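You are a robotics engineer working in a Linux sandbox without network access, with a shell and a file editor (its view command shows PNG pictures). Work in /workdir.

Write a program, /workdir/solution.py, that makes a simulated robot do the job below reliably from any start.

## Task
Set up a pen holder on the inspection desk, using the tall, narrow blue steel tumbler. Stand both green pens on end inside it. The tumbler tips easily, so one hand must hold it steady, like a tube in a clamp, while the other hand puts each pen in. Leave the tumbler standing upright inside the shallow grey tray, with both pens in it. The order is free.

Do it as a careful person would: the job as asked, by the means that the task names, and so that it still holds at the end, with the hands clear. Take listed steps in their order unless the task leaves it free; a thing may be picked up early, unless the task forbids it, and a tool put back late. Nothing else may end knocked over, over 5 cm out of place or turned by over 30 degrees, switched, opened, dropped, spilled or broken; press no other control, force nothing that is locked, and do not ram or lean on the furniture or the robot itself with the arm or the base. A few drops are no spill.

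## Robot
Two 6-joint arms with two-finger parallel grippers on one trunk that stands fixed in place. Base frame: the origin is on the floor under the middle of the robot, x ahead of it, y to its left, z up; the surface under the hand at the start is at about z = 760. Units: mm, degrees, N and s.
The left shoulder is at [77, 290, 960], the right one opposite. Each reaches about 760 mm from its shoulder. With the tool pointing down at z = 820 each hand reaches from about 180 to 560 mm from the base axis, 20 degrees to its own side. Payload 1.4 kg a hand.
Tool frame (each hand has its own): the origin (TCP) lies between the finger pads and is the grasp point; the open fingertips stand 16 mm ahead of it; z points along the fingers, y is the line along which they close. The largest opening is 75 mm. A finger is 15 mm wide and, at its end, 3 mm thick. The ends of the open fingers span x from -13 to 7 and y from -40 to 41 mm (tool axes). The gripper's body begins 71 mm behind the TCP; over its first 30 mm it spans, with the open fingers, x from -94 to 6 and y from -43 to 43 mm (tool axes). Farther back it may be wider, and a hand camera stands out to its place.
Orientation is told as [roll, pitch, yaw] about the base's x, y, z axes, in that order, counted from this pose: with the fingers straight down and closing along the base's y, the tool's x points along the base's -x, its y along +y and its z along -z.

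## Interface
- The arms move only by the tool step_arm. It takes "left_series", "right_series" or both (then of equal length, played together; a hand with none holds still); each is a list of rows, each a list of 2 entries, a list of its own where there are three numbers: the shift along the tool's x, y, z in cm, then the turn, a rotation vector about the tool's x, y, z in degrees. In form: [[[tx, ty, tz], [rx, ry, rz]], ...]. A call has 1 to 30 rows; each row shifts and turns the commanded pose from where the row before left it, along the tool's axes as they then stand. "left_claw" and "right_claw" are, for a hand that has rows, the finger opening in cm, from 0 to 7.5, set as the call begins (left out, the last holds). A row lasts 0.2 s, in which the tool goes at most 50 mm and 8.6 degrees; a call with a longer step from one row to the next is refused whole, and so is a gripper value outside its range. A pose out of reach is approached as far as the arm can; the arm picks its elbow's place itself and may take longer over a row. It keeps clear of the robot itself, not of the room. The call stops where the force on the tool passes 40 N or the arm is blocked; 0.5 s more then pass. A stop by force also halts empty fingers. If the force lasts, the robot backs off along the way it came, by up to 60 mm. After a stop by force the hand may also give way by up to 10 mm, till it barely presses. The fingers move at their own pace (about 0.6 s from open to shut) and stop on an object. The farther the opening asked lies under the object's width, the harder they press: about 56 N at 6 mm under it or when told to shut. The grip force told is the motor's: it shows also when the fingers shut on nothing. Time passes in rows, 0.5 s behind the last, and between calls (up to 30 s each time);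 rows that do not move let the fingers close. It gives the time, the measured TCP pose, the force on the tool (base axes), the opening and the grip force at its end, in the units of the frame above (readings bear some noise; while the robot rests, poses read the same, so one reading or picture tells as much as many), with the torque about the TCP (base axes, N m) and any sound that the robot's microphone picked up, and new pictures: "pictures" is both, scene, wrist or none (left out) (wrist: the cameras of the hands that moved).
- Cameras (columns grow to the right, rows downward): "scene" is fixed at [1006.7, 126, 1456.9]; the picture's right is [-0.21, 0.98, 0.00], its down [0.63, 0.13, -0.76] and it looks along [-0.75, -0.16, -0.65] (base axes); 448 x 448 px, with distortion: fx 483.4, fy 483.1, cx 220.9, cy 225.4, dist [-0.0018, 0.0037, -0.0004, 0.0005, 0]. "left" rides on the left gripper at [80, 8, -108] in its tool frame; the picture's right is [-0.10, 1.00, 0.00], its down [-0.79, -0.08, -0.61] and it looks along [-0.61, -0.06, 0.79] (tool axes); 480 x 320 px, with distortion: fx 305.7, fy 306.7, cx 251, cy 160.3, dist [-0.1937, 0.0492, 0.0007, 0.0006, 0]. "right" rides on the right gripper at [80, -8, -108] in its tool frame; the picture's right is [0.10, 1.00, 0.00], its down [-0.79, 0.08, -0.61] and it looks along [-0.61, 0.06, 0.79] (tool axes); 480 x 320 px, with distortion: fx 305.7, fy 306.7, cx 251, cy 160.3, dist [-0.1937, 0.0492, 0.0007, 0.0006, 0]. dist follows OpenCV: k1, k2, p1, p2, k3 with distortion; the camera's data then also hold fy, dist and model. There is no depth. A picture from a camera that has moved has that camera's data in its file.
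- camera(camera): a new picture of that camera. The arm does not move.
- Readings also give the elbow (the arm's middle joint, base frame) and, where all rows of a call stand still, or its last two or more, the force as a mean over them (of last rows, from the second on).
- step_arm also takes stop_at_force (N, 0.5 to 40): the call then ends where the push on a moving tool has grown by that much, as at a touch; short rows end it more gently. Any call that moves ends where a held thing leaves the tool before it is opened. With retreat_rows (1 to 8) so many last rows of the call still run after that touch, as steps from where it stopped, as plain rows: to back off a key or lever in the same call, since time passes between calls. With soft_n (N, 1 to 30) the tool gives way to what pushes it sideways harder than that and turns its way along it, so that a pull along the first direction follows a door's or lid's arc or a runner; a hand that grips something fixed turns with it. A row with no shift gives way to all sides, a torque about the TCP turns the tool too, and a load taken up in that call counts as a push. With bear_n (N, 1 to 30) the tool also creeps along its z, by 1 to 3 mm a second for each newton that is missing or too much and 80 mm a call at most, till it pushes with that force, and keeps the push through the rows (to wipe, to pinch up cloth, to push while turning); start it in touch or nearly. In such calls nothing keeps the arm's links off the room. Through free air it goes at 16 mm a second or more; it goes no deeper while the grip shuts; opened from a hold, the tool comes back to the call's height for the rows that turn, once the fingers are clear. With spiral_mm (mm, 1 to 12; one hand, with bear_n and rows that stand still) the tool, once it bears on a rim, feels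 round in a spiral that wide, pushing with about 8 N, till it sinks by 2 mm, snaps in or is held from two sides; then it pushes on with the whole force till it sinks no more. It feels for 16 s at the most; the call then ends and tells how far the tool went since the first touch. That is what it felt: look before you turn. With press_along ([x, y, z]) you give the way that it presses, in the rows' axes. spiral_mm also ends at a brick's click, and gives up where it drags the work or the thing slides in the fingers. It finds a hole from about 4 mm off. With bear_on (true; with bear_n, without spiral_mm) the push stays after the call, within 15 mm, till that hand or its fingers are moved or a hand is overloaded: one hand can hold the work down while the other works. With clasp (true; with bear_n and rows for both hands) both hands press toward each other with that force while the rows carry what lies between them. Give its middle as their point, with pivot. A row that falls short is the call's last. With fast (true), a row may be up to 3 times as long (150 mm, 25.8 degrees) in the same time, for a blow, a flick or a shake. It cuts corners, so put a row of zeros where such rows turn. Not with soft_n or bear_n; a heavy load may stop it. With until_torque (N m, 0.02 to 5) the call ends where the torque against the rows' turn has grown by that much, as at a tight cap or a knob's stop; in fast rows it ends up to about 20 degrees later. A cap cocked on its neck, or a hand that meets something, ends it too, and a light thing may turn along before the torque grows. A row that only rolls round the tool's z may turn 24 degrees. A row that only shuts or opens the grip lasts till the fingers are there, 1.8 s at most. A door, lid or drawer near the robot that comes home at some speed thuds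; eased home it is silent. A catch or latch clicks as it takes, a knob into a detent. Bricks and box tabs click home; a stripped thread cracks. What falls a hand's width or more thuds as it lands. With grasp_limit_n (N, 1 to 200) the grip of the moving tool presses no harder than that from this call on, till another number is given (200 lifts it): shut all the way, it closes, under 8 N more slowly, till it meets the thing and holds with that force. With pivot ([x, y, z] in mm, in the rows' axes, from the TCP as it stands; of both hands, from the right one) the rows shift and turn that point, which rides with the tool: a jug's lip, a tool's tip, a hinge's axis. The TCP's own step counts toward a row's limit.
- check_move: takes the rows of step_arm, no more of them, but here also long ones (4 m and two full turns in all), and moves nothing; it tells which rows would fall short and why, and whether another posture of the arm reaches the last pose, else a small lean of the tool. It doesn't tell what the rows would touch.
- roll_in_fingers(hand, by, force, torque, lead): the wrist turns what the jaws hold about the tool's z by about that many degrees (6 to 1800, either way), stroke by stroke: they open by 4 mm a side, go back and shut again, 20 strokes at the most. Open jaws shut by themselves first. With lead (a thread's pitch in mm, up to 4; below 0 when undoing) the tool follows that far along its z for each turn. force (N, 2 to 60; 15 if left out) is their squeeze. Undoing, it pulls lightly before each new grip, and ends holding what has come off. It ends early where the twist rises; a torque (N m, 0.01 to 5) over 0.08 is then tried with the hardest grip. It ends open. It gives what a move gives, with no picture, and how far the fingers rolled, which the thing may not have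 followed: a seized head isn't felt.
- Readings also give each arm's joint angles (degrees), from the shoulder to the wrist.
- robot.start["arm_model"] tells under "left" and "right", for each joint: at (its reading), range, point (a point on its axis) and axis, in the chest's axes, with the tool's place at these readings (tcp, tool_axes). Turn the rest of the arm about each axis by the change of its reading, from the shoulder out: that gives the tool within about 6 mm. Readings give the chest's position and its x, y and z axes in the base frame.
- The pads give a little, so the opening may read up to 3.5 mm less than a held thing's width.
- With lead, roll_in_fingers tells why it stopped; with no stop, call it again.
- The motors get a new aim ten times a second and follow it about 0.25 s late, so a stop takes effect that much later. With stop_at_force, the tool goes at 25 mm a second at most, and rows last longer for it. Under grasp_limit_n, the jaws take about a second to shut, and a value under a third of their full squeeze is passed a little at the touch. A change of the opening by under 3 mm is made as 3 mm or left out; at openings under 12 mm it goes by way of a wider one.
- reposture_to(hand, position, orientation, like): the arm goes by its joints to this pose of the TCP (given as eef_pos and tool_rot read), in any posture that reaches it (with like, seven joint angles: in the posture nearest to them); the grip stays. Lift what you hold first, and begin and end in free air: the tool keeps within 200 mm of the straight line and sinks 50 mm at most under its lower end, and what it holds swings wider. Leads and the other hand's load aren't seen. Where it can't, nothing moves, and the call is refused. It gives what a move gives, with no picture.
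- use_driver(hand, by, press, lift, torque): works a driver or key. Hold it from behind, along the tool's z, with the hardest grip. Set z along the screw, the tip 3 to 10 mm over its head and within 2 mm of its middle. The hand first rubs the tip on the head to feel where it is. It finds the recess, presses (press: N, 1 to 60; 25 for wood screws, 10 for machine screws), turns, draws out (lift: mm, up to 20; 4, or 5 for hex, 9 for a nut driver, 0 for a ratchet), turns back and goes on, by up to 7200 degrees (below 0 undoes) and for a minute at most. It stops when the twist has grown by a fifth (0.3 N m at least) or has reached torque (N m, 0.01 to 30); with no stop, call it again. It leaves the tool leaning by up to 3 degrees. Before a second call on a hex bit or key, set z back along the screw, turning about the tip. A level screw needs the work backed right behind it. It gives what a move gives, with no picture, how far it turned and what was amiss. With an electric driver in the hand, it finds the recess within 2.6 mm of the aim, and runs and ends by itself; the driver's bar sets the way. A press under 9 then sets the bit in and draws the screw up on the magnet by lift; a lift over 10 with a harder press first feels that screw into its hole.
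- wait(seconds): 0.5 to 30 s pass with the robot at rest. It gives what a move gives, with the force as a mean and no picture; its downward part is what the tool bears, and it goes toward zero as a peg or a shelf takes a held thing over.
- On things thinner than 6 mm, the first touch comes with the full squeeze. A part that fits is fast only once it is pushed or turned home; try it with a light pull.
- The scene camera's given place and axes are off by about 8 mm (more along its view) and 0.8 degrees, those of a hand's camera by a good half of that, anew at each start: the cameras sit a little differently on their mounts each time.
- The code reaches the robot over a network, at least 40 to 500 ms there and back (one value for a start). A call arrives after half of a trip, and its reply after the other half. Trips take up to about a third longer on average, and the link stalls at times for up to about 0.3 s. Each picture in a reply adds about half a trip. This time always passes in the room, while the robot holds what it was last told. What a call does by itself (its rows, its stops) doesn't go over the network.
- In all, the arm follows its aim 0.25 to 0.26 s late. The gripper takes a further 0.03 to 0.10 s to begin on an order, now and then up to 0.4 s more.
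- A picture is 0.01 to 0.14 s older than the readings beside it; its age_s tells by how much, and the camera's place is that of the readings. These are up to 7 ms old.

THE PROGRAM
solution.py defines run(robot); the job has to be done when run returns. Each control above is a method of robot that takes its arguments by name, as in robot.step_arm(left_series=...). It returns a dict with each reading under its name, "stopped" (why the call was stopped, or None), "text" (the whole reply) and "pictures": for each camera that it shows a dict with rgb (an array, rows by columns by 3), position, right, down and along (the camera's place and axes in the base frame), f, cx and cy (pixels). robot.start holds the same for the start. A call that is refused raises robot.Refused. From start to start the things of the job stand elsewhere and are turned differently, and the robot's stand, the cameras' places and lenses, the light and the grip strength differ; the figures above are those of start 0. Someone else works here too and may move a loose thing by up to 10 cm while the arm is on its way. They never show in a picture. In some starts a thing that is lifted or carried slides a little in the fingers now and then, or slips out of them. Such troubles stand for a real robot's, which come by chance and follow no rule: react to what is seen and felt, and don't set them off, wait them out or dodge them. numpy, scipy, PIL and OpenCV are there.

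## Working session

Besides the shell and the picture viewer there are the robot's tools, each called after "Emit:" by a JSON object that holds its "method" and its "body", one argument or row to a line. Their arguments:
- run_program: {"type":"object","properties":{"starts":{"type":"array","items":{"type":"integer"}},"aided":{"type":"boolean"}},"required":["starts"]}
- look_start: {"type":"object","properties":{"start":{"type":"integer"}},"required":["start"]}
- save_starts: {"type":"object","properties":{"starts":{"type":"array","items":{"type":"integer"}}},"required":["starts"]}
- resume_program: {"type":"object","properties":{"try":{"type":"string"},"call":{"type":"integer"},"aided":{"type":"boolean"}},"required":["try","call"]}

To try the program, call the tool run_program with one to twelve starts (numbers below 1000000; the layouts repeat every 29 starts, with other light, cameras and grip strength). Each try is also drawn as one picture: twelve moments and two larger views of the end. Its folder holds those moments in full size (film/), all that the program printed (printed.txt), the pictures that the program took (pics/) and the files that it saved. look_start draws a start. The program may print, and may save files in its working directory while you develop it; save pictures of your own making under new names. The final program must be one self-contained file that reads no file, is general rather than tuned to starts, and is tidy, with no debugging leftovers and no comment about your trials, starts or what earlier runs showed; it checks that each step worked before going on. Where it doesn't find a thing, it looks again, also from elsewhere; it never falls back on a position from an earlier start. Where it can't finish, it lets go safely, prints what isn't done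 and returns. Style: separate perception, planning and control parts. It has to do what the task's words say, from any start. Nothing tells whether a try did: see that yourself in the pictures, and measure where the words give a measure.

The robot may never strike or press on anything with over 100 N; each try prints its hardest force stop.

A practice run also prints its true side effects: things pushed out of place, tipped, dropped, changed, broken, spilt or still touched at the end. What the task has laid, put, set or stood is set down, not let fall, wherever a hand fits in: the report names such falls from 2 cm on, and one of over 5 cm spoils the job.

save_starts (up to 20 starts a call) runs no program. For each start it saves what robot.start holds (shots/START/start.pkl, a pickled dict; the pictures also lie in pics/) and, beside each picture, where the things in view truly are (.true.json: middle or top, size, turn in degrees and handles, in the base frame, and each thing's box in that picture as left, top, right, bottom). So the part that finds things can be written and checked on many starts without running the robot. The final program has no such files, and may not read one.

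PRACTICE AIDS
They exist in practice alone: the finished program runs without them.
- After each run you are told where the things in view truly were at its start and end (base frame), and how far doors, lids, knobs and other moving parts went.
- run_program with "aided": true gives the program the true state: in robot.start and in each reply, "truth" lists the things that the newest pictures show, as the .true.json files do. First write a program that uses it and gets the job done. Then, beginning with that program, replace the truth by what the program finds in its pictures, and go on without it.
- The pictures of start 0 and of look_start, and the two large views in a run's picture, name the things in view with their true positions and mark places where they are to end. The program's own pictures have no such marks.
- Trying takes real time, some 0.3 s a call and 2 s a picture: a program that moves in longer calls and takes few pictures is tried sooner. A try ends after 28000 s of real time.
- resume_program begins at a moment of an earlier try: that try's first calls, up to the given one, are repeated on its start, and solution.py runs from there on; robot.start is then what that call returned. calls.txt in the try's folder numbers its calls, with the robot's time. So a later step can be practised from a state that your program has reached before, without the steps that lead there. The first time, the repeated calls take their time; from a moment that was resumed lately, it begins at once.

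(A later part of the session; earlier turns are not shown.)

```bash
cd /workdir; ls; wc -l src/*.py; cat build.py; cat src/c_planning.py
```

```text
build.py
dev
mont.py
pics
runs
shots
solution.py
src
start0
summ.py
summ2.py
  172 src/a_geometry.py
  605 src/b_perception.py
  425 src/c_planning.py
  272 src/d_control.py
  466 src/e_task.py
 1940 total
import sys,glob
mode=sys.argv[1]
parts=sorted(glob.glob('/workdir/src/[a-e]_*.py'))
s=''.join(open(f).read() for f in parts)
if mode=='final':
    s=''.join(l for l in s.splitlines(True) if not l.rstrip().endswith('#dbg')).rstrip()+'\n'
else:
    for f in sys.argv[2:]: s+=open('/workdir/dev/'+f).read()
    s+=open('/workdir/dev/harness.py').read()
compile(s,'solution.py','exec');open('/workdir/solution.py','w').write(s);print(len(s.splitlines()),'lines')
# ======================================================================================
# Planning
# ======================================================================================

Posture = namedtuple("Posture", "joints opening")
Band = namedtuple("Band", "front back right")
Plan = namedtuple("Plan", "score joints choice")

PARKED = np.array([-15, 0, 83, 72, 90, 0.0])


def box_gap(points, low, high):
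    beyond = np.maximum(low - points, points - high)
    return norm(np.maximum(beyond, 0), axis=-1) + np.minimum(beyond.max(-1), 0)


def cylinder_gap(points, radius, height):
    flat = np.stack([norm(points[..., :2], axis=-1), points[..., Z]], -1)
    return box_gap(flat, [-radius, 0], [radius, height])


def load_spheres(shape, grip):
    """Spheres in the tool frame that cover a held thing; grip is its pose in the tool frame."""
    if shape is Pen:
        centres, radius = Pen.AXIS, Pen.RADIUS
    else:
        centres, radius = np.outer(np.linspace(Tumbler.RADIUS, 145, 4), [0, 0, 1]), Tumbler.RADIUS
    return np.c_[transform(grip, centres), np.full(len(centres), radius)]


def between(start, end, shares):
    """Poses on the straight way from start to end."""
    change = difference(end, start)
    return np.array([nudge(start, share * change) for share in shares])


def widened(band, tumbler, tray, pens):
    """The band, grown to take in the desk under these things."""
    front, back, right = band
    extents = [(pen @ shift(Pen.BALANCE), 15, Pen.AXIS - [Pen.BALANCE, 0, 0]) for pen in pens]
    extents += [(tumbler, 30, Tumbler.RADIUS * np.r_[np.eye(3), -np.eye(3)]), (tray, 60, Tray.rectangle(Tray.OUTER)[0])]
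    for pose, supported, points in extents:
        if pose is not None:
            front, right = min(front, pose[X, 3] - supported), min(right, pose[Y, 3] - 130)
            back = max(back, transform(pose, points)[:, X].max())
    return Band(front, back, right)


class Room(namedtuple("Room", "arms errors postures tumbler tray pens band")):
    """A snapshot of all that an arm has to keep clear of. The band is the strip of desk known to be
    free of other things."""

    def holding(self, hand, joints, opening):
        return self._replace(postures={**self.postures, hand: Posture(joints, opening)})

    def without(self, name):
        return self._replace(pens={other: pen for other, pen in self.pens.items() if other != name},
                             tumbler=None if name == "tumbler" else self.tumbler)

    def desk_gap(self, points):
        """How far points on the desk lie from the things on it."""
        gaps = [np.full(points.shape[:-1], 1e3)]
        for pose, low, high in [(self.tray, -Tray.OUTER, Tray.OUTER)] + [
                (pen, [Pen.BUTTON, -Pen.RADIUS], [Pen.TIP, Pen.RADIUS]) for pen in self.pens.values()]:
            if pose is not None:
                gaps.append(box_gap(transform(inv(pose), points)[..., :2], low, high))
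        if self.tumbler is not None:
            gaps.append(norm((points - position(self.tumbler))[..., :2], axis=-1) - Tumbler.RADIUS)
        return np.min(gaps, 0)

    def slack(self, hand, joints):
        arm = self.arms[hand]
        return np.minimum(arm.slack(joints - self.errors[hand]), arm.slack(joints) + 6)

    def clearance(self, hand, joints, opening, load=None, touching=()):
        """Smallest gap round the arm for each set of joint angles. The fingers and the load may touch
        the obstacles named in touching."""
        joints = np.nan_to_num(joints)
        arm = self.arms[hand]
        centres, radii = arm.spheres(joints, opening)
        in_hand = np.arange(len(radii)) < len(hand_spheres(opening))
        may_touch = np.arange(len(radii)) < 4 * len(FINGER)
        if load is not None:
            centres = np.concatenate([centres, transform(arm.tool(joints), load[:, :3])], -2)
            radii = np.r_[radii, load[:, 3]]
            in_hand, may_touch = (np.r_[mask, np.ones(len(load), bool)] for mask in (in_hand, may_touch))
        height, beyond = centres[..., Z] - DESK, centres[..., X] - self.band.back - 15
        gaps = {"desk": height,
                "back": np.where(beyond > 0, (height - beyond) / 1.2, 1e3),
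                "beam": box_gap(centres, [-150, -400, 790], [135, 400, 895]),
                "pole": norm(centres[..., :2], axis=-1) - 45,
                "shoulder": np.where(in_hand, cylinder_gap(centres - arm.base + [0, 0, 70], 60, 130), 1e3)}
        if self.tumbler is not None:
            gaps["tumbler"] = cylinder_gap(transform(inv(self.tumbler), centres), Tumbler.RADIUS, Tumbler.HEIGHT)
        if self.tray is not None:
            gaps["tray"] = box_gap(transform(inv(self.tray), centres), [*-Tray.OUTER, 0], [*Tray.OUTER, Tray.HEIGHT])
        for name, pen in self.pens.items():
            gaps[name] = box_gap(transform(inv(pen), centres), [Pen.BUTTON, -5, -5], [Pen.TIP, 5, 5])
        other = HANDS[hand == "left"]
        others, sizes = self.arms[other].spheres(*self.postures[other])
        squares = np.sum(centres ** 2, -1)[..., None] + np.sum(others ** 2, -1) - 2 * centres @ others.T
        gaps["arm"] = (np.sqrt(np.maximum(squares, 0)) - sizes).min(-1) - 8
        return np.min([np.where(may_touch & (name in touching), 1e3, gap - radii).min(-1)
                       for name, gap in gaps.items()], 0)

    def headroom(self, hand, load=None):
        """How far the hand has to rise straight up to be well clear of everything."""
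        joints, opening = self.postures[hand]
        heights = np.arange(0, 181, 20.0)
        raised = self.arms[hand].joints(shift(z=heights) @ self.arms[hand].tool(joints))
        gaps = np.where(self.slack(hand, raised) > -3, self.clearance(hand, raised, opening, load), -99)
        return heights[np.argmax(np.minimum(gaps, 45) - heights / 12)]

    def route(self, hand, goal, opening, load=None):
        """Joint angles along a short way to goal that keeps clear of everything; None if there is none."""
        start = self.postures[hand].joints
        ends = self.clearance(hand, np.array([start, goal]), opening, load)
        share = np.linspace(0, 1, 31)[:, None]
        chance = np.random.default_rng(0)
        bends = np.r_[np.zeros((1, 2, 6)), chance.normal(size=(500, 2, 6)) * np.geomspace(6, 70, 500)[:, None, None]]
        bends[:, 1] = 0.7 * bends[:, 0] + 0.6 * bends[:, 1]
        limits = Arm.LIMITS + self.errors[hand][:, None] + [3, -3]
        best, best_excess = None, -15
        for batch in np.array_split(bends, 25):
            inner = np.clip(start + np.array([[1 / 3], [2 / 3]]) * (goal - start) + batch, *limits.T)
            paths = ((1 - share) ** 3 * start + 3 * (1 - share) ** 2 * share * inner[:, :1]
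                     + 3 * (1 - share) * share ** 2 * inner[:, 1:] + share ** 3 * goal)
            tips = position(self.arms[hand].tool(paths))
            wanted = np.minimum(35, np.minimum(ends[0] - 1 + 0.15 * norm(tips - tips[:, :1], axis=-1),
                                               ends[1] - 1 + 0.15 * norm(tips - tips[:, -1:], axis=-1)))
            gaps = self.clearance(hand, paths, opening, load)
            excess = np.where((gaps > np.minimum(wanted, 8)).all(1), (gaps - wanted).min(1), -99)
            if (excess >= 0).any():
                return paths[np.argmax(excess >= 0)]
            if excess.max() > best_excess:
                best, best_excess = paths[np.argmax(excess)], excess.max()
        return best


def rank(room, hand, poses, opening, cost=0.0, load=None, touching=(), least_gap=8.0):
    """Joint angles and scores of candidates, each a stack of tool poses. The score is the room in the
    joints and round the arm, less a cost; minus infinity where the candidate is not feasible."""
    joints = room.arms[hand].joints(poses)
    slack = room.slack(hand, joints).min(-1)
    gap, reached = np.full(len(poses), -99.0), np.flatnonzero((slack > 3) & np.isfinite(cost))
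    for batch in np.array_split(reached, len(reached) // 200 + 1):
        gap[batch] = room.clearance(hand, joints[batch], opening, load, touching).min(-1)
    return joints, np.where(gap > least_gap, -60 / np.maximum(slack, 1) - 120 / np.maximum(gap, 1) - cost, -np.inf)


def best_plan(choices, joints, scores):
    """The best of ranked candidates; None if none is feasible."""
    best = np.argmax(scores)
    return Plan(scores[best], joints[best], [values[best] for values in choices]) if np.isfinite(scores[best]) else None


def best_of(plans):
    """The name and plan with the best score among named plans; both None if there is no plan."""
    feasible = [(name, plan) for name, plan in plans.items() if plan is not None]
    return max(feasible, key=lambda pair: pair[1].score, default=(None, None))


def plan_view(room, hand, target, opening, depression, azimuth=range(-120, 121, 15)):
    """A posture, above the tumbler's rim, from which the hand's camera sees a point beyond the fingers."""
    azimuth, depression, distance = grid(azimuth, depression, (240, 290, 350, 430))
    eyes = target - distance[:, None] * (turn(Z, azimuth) @ turn(Y, depression))[:, :3, X]
    poses = shift(*eyes.T) @ facing(azimuth, depression + 27) @ shift(*-HAND_CAMERA)
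    travel = np.nan_to_num(np.abs(room.arms[hand].joints(poses) - room.postures[hand].joints).max(-1))
    cost = np.where(poses[:, Z, 3] < DESK + Tumbler.HEIGHT + 35, np.inf, travel / 15 + distance / 60)
    return best_plan([azimuth], *rank(room, hand, poses[:, None], opening, cost, least_gap=25))


# ---- The right hand takes a pen by its button end, leaning so that the fingertips can follow it into
# ---- the tumbler. A pen that lies badly for this is first laid down elsewhere.

PEN_ALONG, PEN_DIP = -35.0, 123.0
PEN_OPENING, PEN_RELEASE = 36.0, 18.0
PEN_HOVER, PEN_LIFT = 55.0, 25.0
PEN_GRIP = 45.0
ON_DESK = ("desk", "back")


def pen_grasp(along=PEN_ALONG, way=1, dip=PEN_DIP, roll=0.0):
    """Tool pose in the pen's frame: the TCP over x = along, the camera's side towards way * x, the
    fingertips on the desk."""
    tool = turn(X, roll) @ facing(90 + 90 * np.asarray(way), dip)
    tips = transform(tool, hand_spheres(2 * Pen.RADIUS)[:FINGERTIP_SPHERES, :3])
    aside = np.sin(np.radians(roll)) * (FINGER[0, 0] * np.sin(np.radians(dip)) - Pen.RADIUS)
    return shift(along, -aside, -Pen.RADIUS - tips[..., Z].min(-1)) @ tool


def rank_picks(room, name, poses, cost):
    """Rank grasps, given as tool poses, with the hovering pose over each."""
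    cost = np.where(poses[:, X, 3] < room.band.front + 5, np.inf, cost)
    stages = shift(z=np.array([PEN_HOVER, 0])) @ poses[:, None]
    return rank(room.without(name), "right", stages, PEN_OPENING, cost, touching=ON_DESK)


def edge_cost(room, pens):
    """The cost of lifting pens that lie close to the desk's front edge."""
    return np.maximum(room.band.front + 70 - transform(pens, Pen.AXIS)[..., X].min(-1), 0) / 2.5


def plan_pick(room, name):
    """A grasp from which the pen can go straight into the tumbler."""
    dip, roll = grid([PEN_DIP, PEN_DIP - 6], [-7, 0, 7])
    pen, grasps = room.pens[name], pen_grasp(dip=dip, roll=roll)
    cost = (PEN_DIP - dip) / 2 + abs(roll) / 3 + edge_cost(room, pen)
    return best_plan([grasps], *rank_picks(room, name, pen @ grasps, cost))


def rank_relay_grasps(room, name):
    along, way, dip, roll = grid(Pen.BALANCE + np.array([-40, 0, 35]), [1, -1], [52, 64, 77, 90, 105],
                                 np.arange(-24, 25, 6))
    grasps = pen_grasp(along, way, dip, roll)
    cost = abs(along - Pen.BALANCE) / 15 + abs(dip - 90) / 30 + (roll / 6) ** 2
    return (grasps, *rank_picks(room, name, room.pens[name] @ grasps, cost))


def pen_places(room):
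    """Poses of a pen lying on the desk before the right arm, and their cost: infinite where one is not free."""
    front, back, right = room.band
    x, y, yaw = grid(np.linspace(front + 35, back - 35, 6), np.arange(right, -60, 40), np.arange(0, 360, 20))
    places = shift(x, y, DESK + Pen.REST) @ turn(Z, yaw) @ shift(-Pen.BALANCE)
    axes = transform(places, Pen.AXIS)
    free = (room.desk_gap(axes) > 35) & (axes[..., X] > front + 15) & (axes[..., X] < back)
    return places, np.where(free.all(1), edge_cost(room, places), np.inf)


def plan_put_back(room, grip):
    """A place at which to lay down the pen as it is held."""
    places, cost = pen_places(room)
    poses = shift(z=np.array([PEN_HOVER, PEN_LIFT, 0])) @ (places @ inv(grip))[:, None]
    return best_plan([places], *rank(room, "right", poses, PEN_OPENING, cost, touching=ON_DESK))


def plan_relay(room, name):
    """A grasp, and a place to lay the pen down from which it is easy to pick for the tumbler; failing that,
    a place on the way to one."""
    pen, others = room.pens[name], room.without(name)
    places, cost = pen_places(others)
    moves = difference(places, pen)
    effort = (norm(moves[:, :3], axis=1) + abs(moves[:, 5])) / 60
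    _, worth = rank_picks(room, name, places @ pen_grasp(), cost + effort)
    easiest = position(places[np.argmax(worth)])
    progress = norm(position(pen) - easiest) - norm(position(places) - easiest, axis=1)
    halfway = np.where(progress > 40, progress / 20 - abs(moves[:, 5]) / 10 - cost - 25, -np.inf)
    grasps, joints, scores = rank_relay_grasps(room, name)
    for merits in (worth, halfway):
        good, plans = np.argsort(-merits)[:60], []
        ways = np.array([between(pen, place, np.linspace(0, 1, 7)) for place in places[good]])
        ways = np.concatenate([shift(z=PEN_LIFT) @ ways, ways[:, -1:], shift(z=PEN_HOVER) @ ways[:, -1:]], 1)
        for k in np.argsort(-scores)[:16]:
            _, totals = rank(others, "right", ways @ grasps[k], PEN_OPENING, -scores[k] - 2 * merits[good],
                             load_spheres(Pen, inv(grasps[k])), ON_DESK)
            best = np.argmax(totals)
            if np.isfinite(totals[best]):
                plans.append(Plan(totals[best], joints[k], [grasps[k], places[good[best]]]))
        if plans:
            return max(plans, key=lambda plan: plan.score)
    return None


Insertion = namedtuple("Insertion", "beside raised over entering entered home")


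def insertion(tumbler, grip, azimuth):
    """Tool poses that take a held pen, tip first, down into the tumbler. They are laid out by the
    fingertips' corner: how far it is short of the axis, how high over the rim, and the pen's tilt."""
    corner = transform(inv(grip), [[FINGER_EDGE, 0, FINGER[0, 0]]])[0, X]
    length = Pen.TIP - corner
    stages = [(100, 25, 0), (100, length + 22, 0), (0, length + 22, 0), (0, length - 25, 0), (0, 25, 5), (-6, -22, 12)]
    mouth = shift(*position(tumbler @ shift(z=Tumbler.HEIGHT))) @ turn(Z, azimuth)
    return Insertion(*[mouth @ shift(-short, 0, height) @ turn(Y, 90 + tilt) @ turn(X, 180) @ shift(-corner) @ inv(grip)
                       for short, height, tilt in stages])


def plan_insertion(room, grip, failed=()):
    """The side from which to put a held pen in, by preference not near an azimuth at which this has failed."""
    azimuth = np.arange(-15, 136, 5.0)
    poses = np.stack(insertion(room.tumbler, grip, azimuth), 1)
    cost = sum(np.maximum(20 - abs(azimuth - other), 0) / 2 for other in failed)
    return best_plan([azimuth], *rank(room, "right", poses, 2 * Pen.RADIUS, cost, load_spheres(Pen, grip),
                                      ("tumbler",)))


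def sits_well(grip, taken):
    """Whether a held pen has kept close enough to the grip in which it was taken."""
    pivot = norm(difference(grip, taken)[3:])
    return pivot < 16 and position(inv(grip))[X] < PEN_ALONG + 10


# ---- The left hand holds the tumbler from the side, just under its shoulder.

WIDE, CLAMPED = 75.0, 66.0
CLAMP_HEIGHT, CLAMP_DIP, CLAMP_DEPTH = 115.0, 18.0, 3.0
STANDOFFS = (120.0, 62.0, 34.0, 0.0)
LOW_LIFT, HIGH_LIFT, LEG = 18.0, Tray.HEIGHT + 18, 65.0


def standing(foot, azimuth):
    """The tumbler's pose with its x axis pointing the way the left hand's fingers do."""
    return shift(*np.moveaxis(foot, -1, 0)) @ turn(Z, azimuth)


def side_grasp(standoff=0.0):
    """Tool pose in the tumbler's frame; on the way there it is higher and steeper the farther off it is."""
    far = np.maximum(np.asarray(standoff) - STANDOFFS[1], 0)
    height = CLAMP_HEIGHT + 0.12 * standoff + 0.6 * far
    return shift(CLAMP_DEPTH - standoff, 0, height) @ facing(0, CLAMP_DIP + 0.45 * far)


def plan_clamp(room):
    azimuth = np.arange(-115, 31, 5.0)
    poses = standing(position(room.tumbler), azimuth)[:, None] @ side_grasp(np.array(STANDOFFS))
    return best_plan([azimuth], *rank(room, "left", poses, WIDE, abs(azimuth + 85) / 8, touching=("tumbler",)))


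def rank_carries(room, start, feet, azimuth, cost, last):
    """Rank places to carry the tumbler to; last is a further tool pose in its frame that must be reached."""
    share = np.linspace(0, 1, 5)
    ways = standing(position(start) + share[:, None] * (feet - position(start))[:, None] + [0, 0, HIGH_LIFT],
                    heading(start) + share * (azimuth - heading(start))[:, None])
    goals = standing(feet, azimuth)
    poses = np.concatenate([ways @ side_grasp(), goals[:, None] @ np.array([last, side_grasp()])], 1)
    cost = cost + abs(azimuth - heading(start)) / 40
    return (goals, *rank(room.without("tumbler"), "left", poses, CLAMPED, cost))


def rate_work(room):
    """How well the right hand can get at the pens and the tumbler's mouth; minus infinity if it cannot."""
    plan = plan_insertion(room, inv(pen_grasp()))
    return -np.inf if plan is None else plan.score + sum(rate_pen(room, name) for name in room.pens)


def rate_pen(room, name):
    pick = plan_pick(room, name)
    rating = max(-np.inf if pick is None else pick.score, rank_relay_grasps(room, name)[2].max() - 8)
    if rating < -35:
        rating = max(rating, rank_relay_grasps(room.holding("left", PARKED, PEN_OPENING), name)[2].max() - 25)
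    return max(rating, -90)


def plan_workplace(room, start):
    """A better place for the left hand to hold the tumbler while it is filled; None if it is best left."""
    band = room.band
    x, y, azimuth = grid(np.linspace(band.front + 40, band.back - 40, 7), np.arange(-140, 200, 30),
                         [-105, -90, -75, -60])
    x, y = (np.r_[values, np.full(4, value)] for values, value in ((x, start[X, 3]), (y, start[Y, 3])))
    azimuth = np.r_[azimuth, azimuth[:4]]
    feet = np.stack(np.broadcast_arrays(x, y, DESK), -1)
    cost = np.where(room.without("tumbler").desk_gap(feet) > Tumbler.RADIUS + 20,
                    6 + norm(feet - position(start), axis=1) / 50, np.inf)
    goals, joints, scores = rank_carries(room, start, feet, azimuth, cost, side_grasp())
    slack = np.clip(room.slack("left", room.postures["left"].joints), 1, None)
    best, best_score = None, rate_work(room) - 60 / slack - 6
    crowding = sum(np.maximum(200 - norm(feet - position(pen), axis=1), 0) / 10 for pen in room.pens.values())
    for k in np.argsort(crowding - scores)[:60]:
        if scores[k] - 8 - 5 * len(room.pens) > best_score:
            score = scores[k] + rate_work(room._replace(tumbler=goals[k]).holding("left", joints[k, -1], CLAMPED))
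            if score > best_score:
                best, best_score = goals[k], score
    return best


def plan_fetch(room, held, relaid):
    """What to do next about the pens, as a kind of step, a pen's name and a plan: "move" the tumbler from its held
    pose, "pick" a pen for it, "relay" one, or "make way" with the left hand for a relay. The kind is None if
    nothing helps."""
    workplace = plan_workplace(room, held) if rate_work(room) < -20 * (1 + len(room.pens)) else None
    if workplace is not None:
        return "move", None, workplace
    name, pick = best_of({name: plan_pick(room, name) for name in room.pens})
    if pick is not None and (pick.score > -18 or name == relaid):
        return "pick", name, pick
    other, relay = best_of({name: plan_relay(room, name) for name in room.pens})
    if relay is not None:
        return "relay", other, relay
    if pick is not None:
        return "pick", name, pick
    name, relay = best_of({name: plan_relay(room.holding("left", PARKED, PEN_OPENING), name) for name in room.pens})
    return relay and "make way", name, relay


def plan_delivery(room, start):
    """How far along the tray and at what azimuth the tumbler is to stand, with room for the hand to draw back."""
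    along, azimuth = grid([-28, -14, 0, 14, 28], np.arange(-115, 46, 5.0))
    feet = transform(room.tray, np.stack(np.broadcast_arrays(along, 0, Tray.FLOOR), -1))
    _, joints, scores = rank_carries(room, start, feet, azimuth, abs(along) / 6, side_grasp(STANDOFFS[1]))
    return best_plan([along, azimuth], joints, scores)


def next_leg(room, pose, goal):
    """The next way point for the carried tumbler: low over the desk, higher near the tray, and straight up
    where it hangs too low. None once it hangs upright over its goal."""
    way = (position(goal) - position(pose)) * [1, 1, 0]
    shares = np.linspace(0, LEG / max(norm(way), LEG), 13)
    gaps = room._replace(pens={}).desk_gap(position(pose) + np.outer(shares, way)) - Tumbler.RADIUS
    near = gaps < np.clip(gaps[0] - 1, 0, 25)
    high = near[:13 if pose[Z, 3] > DESK + Tray.HEIGHT else 4].any()
    share = shares[-1 if high or not near.any() else np.argmax(near) - 1]
    rise = DESK + (HIGH_LIFT if high else LOW_LIFT) - pose[Z, 3]
    if rise > 7:
        return shift(z=rise) @ pose
    if norm(way) < 6 and lean(pose) < 3 and abs(heading(goal) - heading(pose)) < 5:
        return None
    azimuth = heading(pose) + share * (heading(goal) - heading(pose))
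    return standing(position(pose) + share * way + [0, 0, rise], azimuth)


def in_mouth(tumbler, pen):
    """Whether a pen's tip is inside the tumbler."""
    tip = position(inv(tumbler) @ pen @ shift(Pen.TIP))
    return tip[Z] < Tumbler.HEIGHT and norm(tip[:2]) < Tumbler.MOUTH


def over_mouth(tumbler, pen):
    """Whether a pen that fell from here might well land in the tumbler."""
    return norm(position(inv(tumbler) @ pen @ shift(Pen.TIP))[:2]) < 2 * Tumbler.MOUTH


def in_tray(tray, tumbler):
    return bool((abs(position(inv(tray) @ tumbler)[:2]) < Tray.INNER - Tumbler.RADIUS + 8).all())
```

```bash
cd /workdir; cat src/e_task.py
```

```text
# ======================================================================================
# The job
# ======================================================================================

def require(outcome, trouble):
    if not outcome:
        raise Setback(trouble)
    return outcome


class Job:
    """The steps of the job. Each checks its own outcome and raises Setback where it failed."""

    LOOKOUTS = (("left", 250), ("left", 0), ("right", -200), ("right", 50), ("right", -400), ("right", 250))
    MOST_STEPS, MOST_SETBACKS = 60, 16

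    def __init__(self, robot):
        self.body = Body(robot)
        self.eyes, self.belief = Eyes(self.body), self.body.belief
        self.loose = list(PENS)
        self.lost_over_mouth = set()
        self.failed_azimuths = []
        self.relaid = None
        self.clamped = False
        self.footing = None
        self.band = Band(np.inf, -np.inf, np.inf)
        for source in ("scene",) + HANDS:
            self.survey(source, robot.start["pictures"][source])

    # ---- Looking

    def lying(self):
        return [name for name in self.loose if name not in self.belief.carriers]

    def held_pen(self):
        return next((name for name in self.loose if name in self.belief.carriers), None)

    def unknown(self, names):
        return [name for name in names if not self.belief.knows(name)]

    def survey(self, source, data=None):
        """Look for all things in one picture; gives the names of those seen. Once both pens are taken to be
        in the tumbler, any pen that is seen on the desk is loose again."""
        eyes, seen = self.eyes, []
        view = eyes.view(source, data)
        look = eyes.track_held if "tumbler" in self.belief.carriers else eyes.track if self.clamped else eyes.find
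        if look(view, "tumbler"):
            seen.append("tumbler")
        view = eyes.past(view, "tumbler")
        if eyes.find(view, "tray"):
            seen.append("tray")
        pens = eyes.find_pens(view, self.lying() if self.loose else PENS)
        self.loose = self.loose or pens
        return seen + pens

    def search(self, names):
        """Look from one place after another until all these things have been seen afresh."""
        missing = set(names) - set(self.survey("scene"))
        first = "right" if missing & set(PENS) else "left"
        for hand, y in sorted(self.LOOKOUTS, key=lambda lookout: lookout[0] != first):
            if missing and not (hand == "left" and self.clamped):
                if hand == "left" or not self.clamped:
                    self.park(HANDS[hand == "left"])
                room = self.room()
                target = np.array([np.clip((room.band.front + room.band.back) / 2, 350, 550), y, DESK])
                plan = plan_view(room, hand, target, WIDE, (40, 55, 70))
                if plan is not None:
                    self.go(hand, plan.joints[0], WIDE)
                    missing -= set(self.survey(hand) + self.survey("scene"))
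        return not missing

    def room(self):
        belief = self.belief
        tumbler = None if "tumbler" in belief.carriers else belief.pose("tumbler")
        pens = {name: belief.pose(name) for name in self.lying() if belief.knows(name)}
        self.band = widened(self.band, tumbler, belief.pose("tray"), pens.values())
        postures = {hand: Posture(belief.joints(hand), self.body.opening(hand)) for hand in HANDS}
        return Room(self.body.arms, {hand: belief.error(hand) for hand in HANDS}, postures, tumbler,
                    belief.pose("tray"), pens, self.band if np.isfinite(self.band.back) else Band(250, 650, -400))

    # ---- Getting about

    def go(self, hand, joints, opening, load=None):
        """Move through free air to a posture; with a load the grip stays as it is."""
        path = self.room().route(hand, joints, opening, load)
        require(path is not None, f"there is no clear way for the {hand} arm")
        self.body.follow(hand, path[1:], opening=opening if load is None else None)

    def park(self, hand):
        if np.abs(self.belief.joints(hand) - PARKED).max() > 10:
            self.go(hand, PARKED, PEN_OPENING)

    def rise(self, hand, mm):
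        self.body.slide(hand, shift(z=mm) @ self.body.tool(hand))

    def holds_tumbler(self):
        return 2 * Tumbler.MOUTH < self.body.opening("left") < WIDE - 4

    def holds_pen(self):
        return abs(self.body.opening("right") - 2 * Pen.RADIUS) < 5

    # ---- The tumbler

    def clamp(self):
        """Close the left hand round the standing tumbler."""
        body, belief, eyes = self.body, self.belief, self.eyes
        self.park("right")
        plan = require(plan_clamp(self.room()), "the left hand cannot get round the tumbler")
        middle = position(belief.pose("tumbler")) + [0, 0, 100]
        lookout = plan_view(self.room(), "left", middle, WIDE, (30, 40, 50), plan.choice[0] + np.arange(-30, 31, 10))
        if lookout is not None:
            self.go("left", lookout.joints[0], WIDE)
            require("tumbler" in self.survey("left"), "the left hand does not see the tumbler")
            plan = require(plan_clamp(self.room()), "the left hand cannot get round the tumbler")
        self.go("left", plan.joints[0], WIDE)

        def target(standoff):
            return standing(position(belief.pose("tumbler")), plan.choice[0]) @ side_grasp(standoff)

        for standoff, tolerance in zip(STANDOFFS, (15, 5, 2.5)):
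            for _ in range(3):
                body.settle("left", target(standoff), tolerance / 2)
                belief.loosen("tumbler", (2, 2, 0, 0, 0, 0))
                require(eyes.find(eyes.view("left"), "tumbler"), "the tumbler is out of sight")
                offset = norm(position(target(standoff)) - position(body.tool("left")))
                require(offset < 20 + tolerance, "the tumbler has been moved")
                if offset < tolerance:
                    break
        require(body.settle("left", target(0), tries=2, pace=8) < 8, "the left hand is held up")
        require(not eyes.misses(eyes.view("left"), "tumbler"), "the tumbler is not between the fingers")
        body.grip("left", 0, 6, grasp_limit_n=12)
        require(abs(body.opening("left") - CLAMPED) < 4, "the left hand missed the tumbler")
        body.grip("left", 0, 2, grasp_limit_n=200)
        belief.loosen("tumbler", (2, 2, 0, 0.7, 0.7, 0))
        self.clamped, self.footing = True, self.held_pose()

    def held_pose(self):
        """The clamped tumbler's pose, upright and turned with the hand."""
        return standing(position(self.belief.pose("tumbler")), heading(self.body.tool("left"), Z))

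    def take_up_tumbler(self):
        """From here on the tumbler goes with the left hand and may shift in it, until it has been stood anew."""
        if "tumbler" not in self.belief.carriers:
            self.belief.put("tumbler", self.held_pose(), (2, 2, 2, 1, 1, 1), "left")

    def bring(self, pose):
        """Move the carried tumbler slowly to a pose."""
        self.body.settle("left", pose @ inv(self.belief.grip("tumbler")), 4, 3, pace=5)
        require(self.holds_tumbler(), "the tumbler has slipped from the fingers")

    def has_slid(self):
        grasp = inv(self.belief.grip("tumbler"))
        return grasp[Z, 3] > CLAMP_HEIGHT + 12 or self.body.opening("left") < CLAMPED - 4

    def carry(self, goal):
        """Carry the tumbler leg by leg, watching how it sits in the fingers, and stand it at goal()."""
        belief, planned = self.belief, goal()
        self.take_up_tumbler()
        for _ in range(30):
            require(norm(position(goal()) - position(planned)) < 30, "the tray has been moved")
            room, pose = self.room(), belief.pose("tumbler")
            print("      carried", position(pose), round(lean(pose), 1), "grasp", position(inv(belief.grip("tumbler"))))  #dbg
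            leg = next_leg(room, pose, goal())
            if leg is None:
                self.stand(goal())
                return
            if self.has_slid() and room.desk_gap(position(pose)[None])[0] > Tumbler.RADIUS + 8:
                self.stand(standing([*position(pose)[:2], DESK], heading(pose)))
                self.unclamp()
                raise Setback("the tumbler slid in the fingers and was set down")
            self.bring(leg)
            self.survey("scene")
        raise Setback("the tumbler does not get to its place")

    def stand(self, pose):
        """Lower the carried tumbler until it stands."""
        body, belief = self.body, self.belief
        self.bring(shift(z=10) @ pose)
        self.survey("scene")
        if lean(belief.pose("tumbler")) > 3:
            self.bring(shift(z=10) @ pose)
        height = body.touch_down("left", (pose @ inv(belief.grip("tumbler")))[Z, 3], leeway=55)
        require(pose[Z, 3] + height < DESK + Tray.HEIGHT - 13, "the tumbler came down on something")
        x, y, _ = position(belief.pose("tumbler"))
        belief.put("tumbler", shift(x, y, pose[Z, 3]), (5, 5, 0.5, 1, 1, 0.1))
        self.footing = self.held_pose()

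    def unclamp(self):
        """Open the left hand and draw it back from the tumbler."""
        self.body.grip("left", WIDE)
        self.clamped = False
        tool = self.body.tool("left")
        away = turn(Z, heading(tool, Z)) @ [-70, 0, 10, 0]
        self.body.slide("left", shift(*away[:3]) @ tool, pace=8)

    def deliver(self):
        """Stand the filled tumbler in the tray and let go."""
        belief = self.belief
        self.park("right")
        self.search(["tray"])
        require(belief.knows("tray"), "the tray was not found")
        require(not self.loose, "a pen lies beside the tumbler")
        self.park("right")
        if "tumbler" in belief.carriers or not in_tray(belief.pose("tray"), belief.pose("tumbler")):
            plan = require(plan_delivery(self.room(), self.held_pose()), "the tray is out of reach")
            along, azimuth = plan.choice
            self.carry(lambda: standing(position(belief.pose("tray") @ shift(along, 0, Tray.FLOOR)), azimuth))
        self.unclamp()
        self.park("left")

    def delivered(self):
        self.search(["tumbler", "tray"])
        tray, tumbler = self.belief.pose("tray"), self.belief.pose("tumbler")
        return not self.loose and tray is not None and tumbler is not None and in_tray(tray, tumbler)

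    # ---- The pens

    def pick(self, name, plan, lift):
        """Close the right hand on a lying pen and lift it."""
        body, belief, eyes = self.body, self.belief, self.eyes
        grasp = plan.choice[0]
        self.lost_over_mouth.discard(name)
        self.go("right", plan.joints[0], PEN_OPENING)

        def look(height):
            """How far the hand is to the side of its place over the pen."""
            belief.loosen(name, (2, 2, 0, 0, 0, 1.5))
            if name not in eyes.find_pens(eyes.past(eyes.view("right"), "tumbler"), self.lying()):
                belief.forget(name)
                raise Setback("the pen is not where it was")
            offset = difference(inv(belief.pose(name)) @ body.tool("right"), shift(z=height) @ grasp)
            print("      offset", height, offset)  #dbg
            require(norm(offset[:2]) < 30 and norm(offset[3:]) < 15, "the pen has been moved")
            return norm(offset[:2])

        for height, tolerance in ((PEN_HOVER, 12), (20, 5)):
            for _ in range(3):
                body.settle("right", shift(z=height) @ belief.pose(name) @ grasp, tolerance / 2, 3)
                if look(height) < tolerance:
                    break
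        propped = abs(grasp[Z, Y]) * (PEN_OPENING / 2 - Pen.RADIUS)
        down = shift(z=propped) @ belief.pose(name) @ grasp
        body.settle("right", shift(z=9) @ down, 1.5, 3)
        require(body.touch_down("right", down[Z, 3]) < 14, "the fingers came down on something")
        require(look(0) < 8, "the fingers came down beside their place")
        if propped > 2:
            body.grip("right", 2 * Pen.RADIUS + 5)
            body.touch_down("right", down[Z, 3] - propped)
        along = position(inv(belief.pose(name)) @ body.tool("right"))[X] - grasp[X, 3]
        body.press_down("right", 2, 7, opening=0, grasp_limit_n=22)
        require(self.holds_pen(), "the fingers missed the pen")
        body.grip("right", 0, 2, grasp_limit_n=PEN_GRIP)
        belief.put(name, body.tool("right") @ inv(shift(along) @ grasp), (3, 1, 3, 1, 2, 1), "right")
        self.rise("right", lift)
        require(self.holds_pen(), "the pen has slipped from the fingers")

    def lay_down(self, name, place):
        """Move the held pen just over the desk to a place, and let go of it there."""
        body, belief = self.body, self.belief
        tool = inv(belief.grip(name))
        way = between(belief.pose(name), shift(z=PEN_LIFT) @ place, np.linspace(0.05, 1, 20)) @ tool
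        body.follow("right", body.arms["right"].joints(way), 18)
        body.settle("right", shift(z=10) @ place @ tool, 3, 2)
        body.touch_down("right", (place @ tool)[Z, 3], 2)
        pen = belief.pose(name)
        belief.put(name, shift(*position(pen)[:2], DESK + Pen.REST) @ turn(Z, heading(pen)), (8, 8, 0.5, 0.1, 0.1, 6))
        body.grip("right", PEN_OPENING)
        self.rise("right", PEN_HOVER + 10)

    def put_back(self, name):
        """Lay the held pen down the way it was taken up; the desk straightens it if it has swung."""
        grip = self.belief.anchors[name]
        self.belief.put(name, self.body.tool("right") @ grip, Pen.CREEP, "right")
        plan = require(plan_put_back(self.room(), grip), "there is no place to lay the pen down")
        self.go("right", plan.joints[0], 2 * Pen.RADIUS, load_spheres(Pen, grip))
        self.lay_down(name, plan.choice[0])

    def fetch(self):
        """Take up a pen for the tumbler, or else move a pen or the tumbler so that this can be done."""
        self.survey("scene")
        room = self.room()
        require(room.pens, "the pen is not where it was")
        kind, name, plan = plan_fetch(room, self.held_pose(), self.relaid)
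        print("  fetch", kind, name, plan.score if name else plan, {n: (position(p), round(heading(p))) for n, p in room.pens.items()})  #dbg
        require(kind, "no pen is within reach")
        if kind == "move":
            self.park("right")
            self.footing = plan
            self.carry(lambda: plan)
        elif kind == "pick":
            self.pick(name, plan, PEN_HOVER)
        else:
            if kind == "make way":
                self.unclamp()
                self.park("left")
            self.pick(name, plan, PEN_LIFT)
            self.lay_down(name, plan.choice[1])
            self.relaid = name

    def check_pen(self, name, sources=("right", "scene"), inside=False):
        """See where the tumbler is and, until it is inside, how the held pen sits in the fingers."""
        require(self.holds_pen(), "the pen has slipped from the fingers")
        for source in sources:
            view = self.eyes.view(source)
            self.eyes.track(self.eyes.past(view, name), "tumbler")
            if not inside:
                self.eyes.track_held(self.eyes.past(view, "tumbler"), name)
                P = self.belief.pose(name)  #dbg
                print("      in hand", source, difference(self.belief.grip(name), inv(pen_grasp())), position(P @ shift(20.5)), P[:3, 0] * 100)  #dbg

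    def insert(self, name):
        """Lower the held pen into the clamped tumbler as far as the fingers go, and let go of it."""
        body, belief = self.body, self.belief
        plan = plan_insertion(self.room(), belief.grip(name), self.failed_azimuths)
        if plan is None or not sits_well(belief.grip(name), belief.anchors[name]):
            self.put_back(name)
            return

        def stages():
            return insertion(belief.pose("tumbler"), belief.grip(name), plan.choice[0])

        def lower(pose, mm, pace):
            require(body.lower("right", pose, mm, pace), "the pen does not go in")

        self.failed_azimuths.append(plan.choice[0])
        self.go("right", plan.joints[0], 2 * Pen.RADIUS, load_spheres(Pen, belief.grip(name)))
        self.check_pen(name)
        require(sits_well(belief.grip(name), belief.anchors[name]), "the pen has shifted in the fingers")
        body.slide("right", stages().raised, 20)
        for _ in range(3):
            body.settle("right", stages().over, 3, 3)
            self.check_pen(name)
            if norm(position(stages().over) - position(body.tool("right"))) < 6:
                break
        require(self.holds_tumbler(), "the left hand has lost the tumbler")
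        require(sits_well(belief.grip(name), belief.anchors[name]), "the pen has shifted in the fingers")
        lower(stages().entering, 12, 10)
        self.check_pen(name)
        require(in_mouth(belief.pose("tumbler"), belief.pose(name)), "the pen has missed the mouth")
        lower(stages().entered, 3, 12)
        self.check_pen(name, ["right"], inside=True)
        lower(shift(z=30) @ stages().home, 1.5, 8)
        self.check_pen(name, ["right"], inside=True)
        lower(shift(z=20) @ stages().home, 1.5, 8)
        lower(stages().home, 2, 6)
        print("      home", difference(stages().home, body.tool("right")))  #dbg
        require(self.holds_pen(), "the pen has slipped from the fingers")
        body.grip("right", PEN_RELEASE)
        self.rise("right", 70)
        require(self.eyes.misses(self.eyes.view("right"), name), "the pen has not left the fingers")
        self.loose.remove(name)
        self.failed_azimuths.clear()
        belief.forget(name)

    def seek_pen(self, name):
        """Search the desk for a pen. One that was lost over the mouth and lies nowhere has fallen in."""
        if not self.search([name]):
            require(name in self.lost_over_mouth, "a pen was not found")
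            self.loose.remove(name)

    # ---- The whole job

    def advance(self):
        """Do the next step; True once the job is done."""
        if self.loose and "tumbler" in self.belief.carriers:
            self.carry(lambda: self.footing)
        elif self.held_pen() and self.clamped:
            self.insert(self.held_pen())
        elif self.held_pen():
            self.put_back(self.held_pen())
        elif self.unknown(["tumbler"]):
            require(self.search(["tumbler"]), "the tumbler was not found standing")
        elif self.loose and self.unknown(self.loose) == self.loose:
            self.seek_pen(self.loose[0])
        elif self.clamped and self.loose:
            self.fetch()
        elif self.clamped:
            self.deliver()
        elif self.loose or not self.delivered():
            require(self.belief.knows("tumbler"), "the tumbler is not where it was")
            self.clamp()
        else:
            for hand in HANDS:
                self.park(hand)
            return True
        return False

    def recover(self):
        """After a setback: note what the hands still hold, get them clear, and look again."""
        body, belief = self.body, self.belief
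        with suppress(Setback):
            body.grip("right", None, 2)
        name = self.held_pen()
        at_tumbler = name and self.clamped and over_mouth(belief.pose("tumbler"), belief.pose(name))
        if name and not self.holds_pen():
            if at_tumbler and in_mouth(belief.pose("tumbler"), belief.pose(name)):
                self.loose.remove(name)
            elif at_tumbler:
                self.lost_over_mouth.add(name)
            belief.forget(name)
        if self.clamped and not self.holds_tumbler():
            self.clamped = False
            belief.put("tumbler", shift(*position(belief.pose("tumbler"))[:2], DESK), (15, 15, 4, 0.1, 0.1, 0.1))
        load = load_spheres(Pen, belief.grip(self.held_pen())) if self.held_pen() else None
        with suppress(Setback):
            if load is None and body.opening("right") < PEN_RELEASE - 2:
                body.grip("right", PEN_RELEASE)
            self.rise("right", self.room().headroom("right", load))
        with suppress(Setback):
            if body.opening("left") < 2 * Tumbler.MOUTH - 20:
                body.grip("left", 2 * Tumbler.MOUTH - 18)
                self.rise("left", 50)
            elif not self.clamped and self.room().clearance("left", belief.joints("left"), WIDE) < 15:
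                self.unclamp()
        if at_tumbler and self.clamped:
            self.take_up_tumbler()
        self.survey("scene")

    def work(self):
        """Go on from step to step; whether the job got done."""
        setbacks = 0
        with suppress(Setback):
            if self.unknown(SHAPES):
                self.search(self.unknown(SHAPES))
        for _ in range(self.MOST_STEPS):
            try:
                if self.advance():
                    return True
            except Setback as trouble:
                print(f"Setback: {trouble}.")
                self.recover()
                setbacks += 1
                if setbacks == self.MOST_SETBACKS:
                    break
        return False

    def let_go(self):
        """Set down whatever the hands hold and get them clear."""
        if self.held_pen():
            with suppress(Setback):
                self.put_back(self.held_pen())
        if "tumbler" in self.belief.carriers:
            with suppress(Setback):
                self.carry(lambda: self.footing)
        with suppress(Setback):
            self.park("right")
        with suppress(Setback):
            if self.clamped:
                self.unclamp()
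            self.park("left")

    def left_undone(self):
        tray, tumbler = self.belief.pose("tray"), self.belief.pose("tumbler")
        undone = [f"{name} is not in the tumbler" for name in self.loose]
        if tray is None or tumbler is None or not in_tray(tray, tumbler):
            undone.append("the tumbler does not stand in the tray")
        return undone or ["the end state could not be confirmed"]


def run(robot):
    job = Job(robot)
    if job.work():
        print("Done: both pens stand in the tumbler, and the tumbler stands in the tray.")
    else:
        job.let_go()
        print(f"Not done: {'; '.join(job.left_undone())}.")
```

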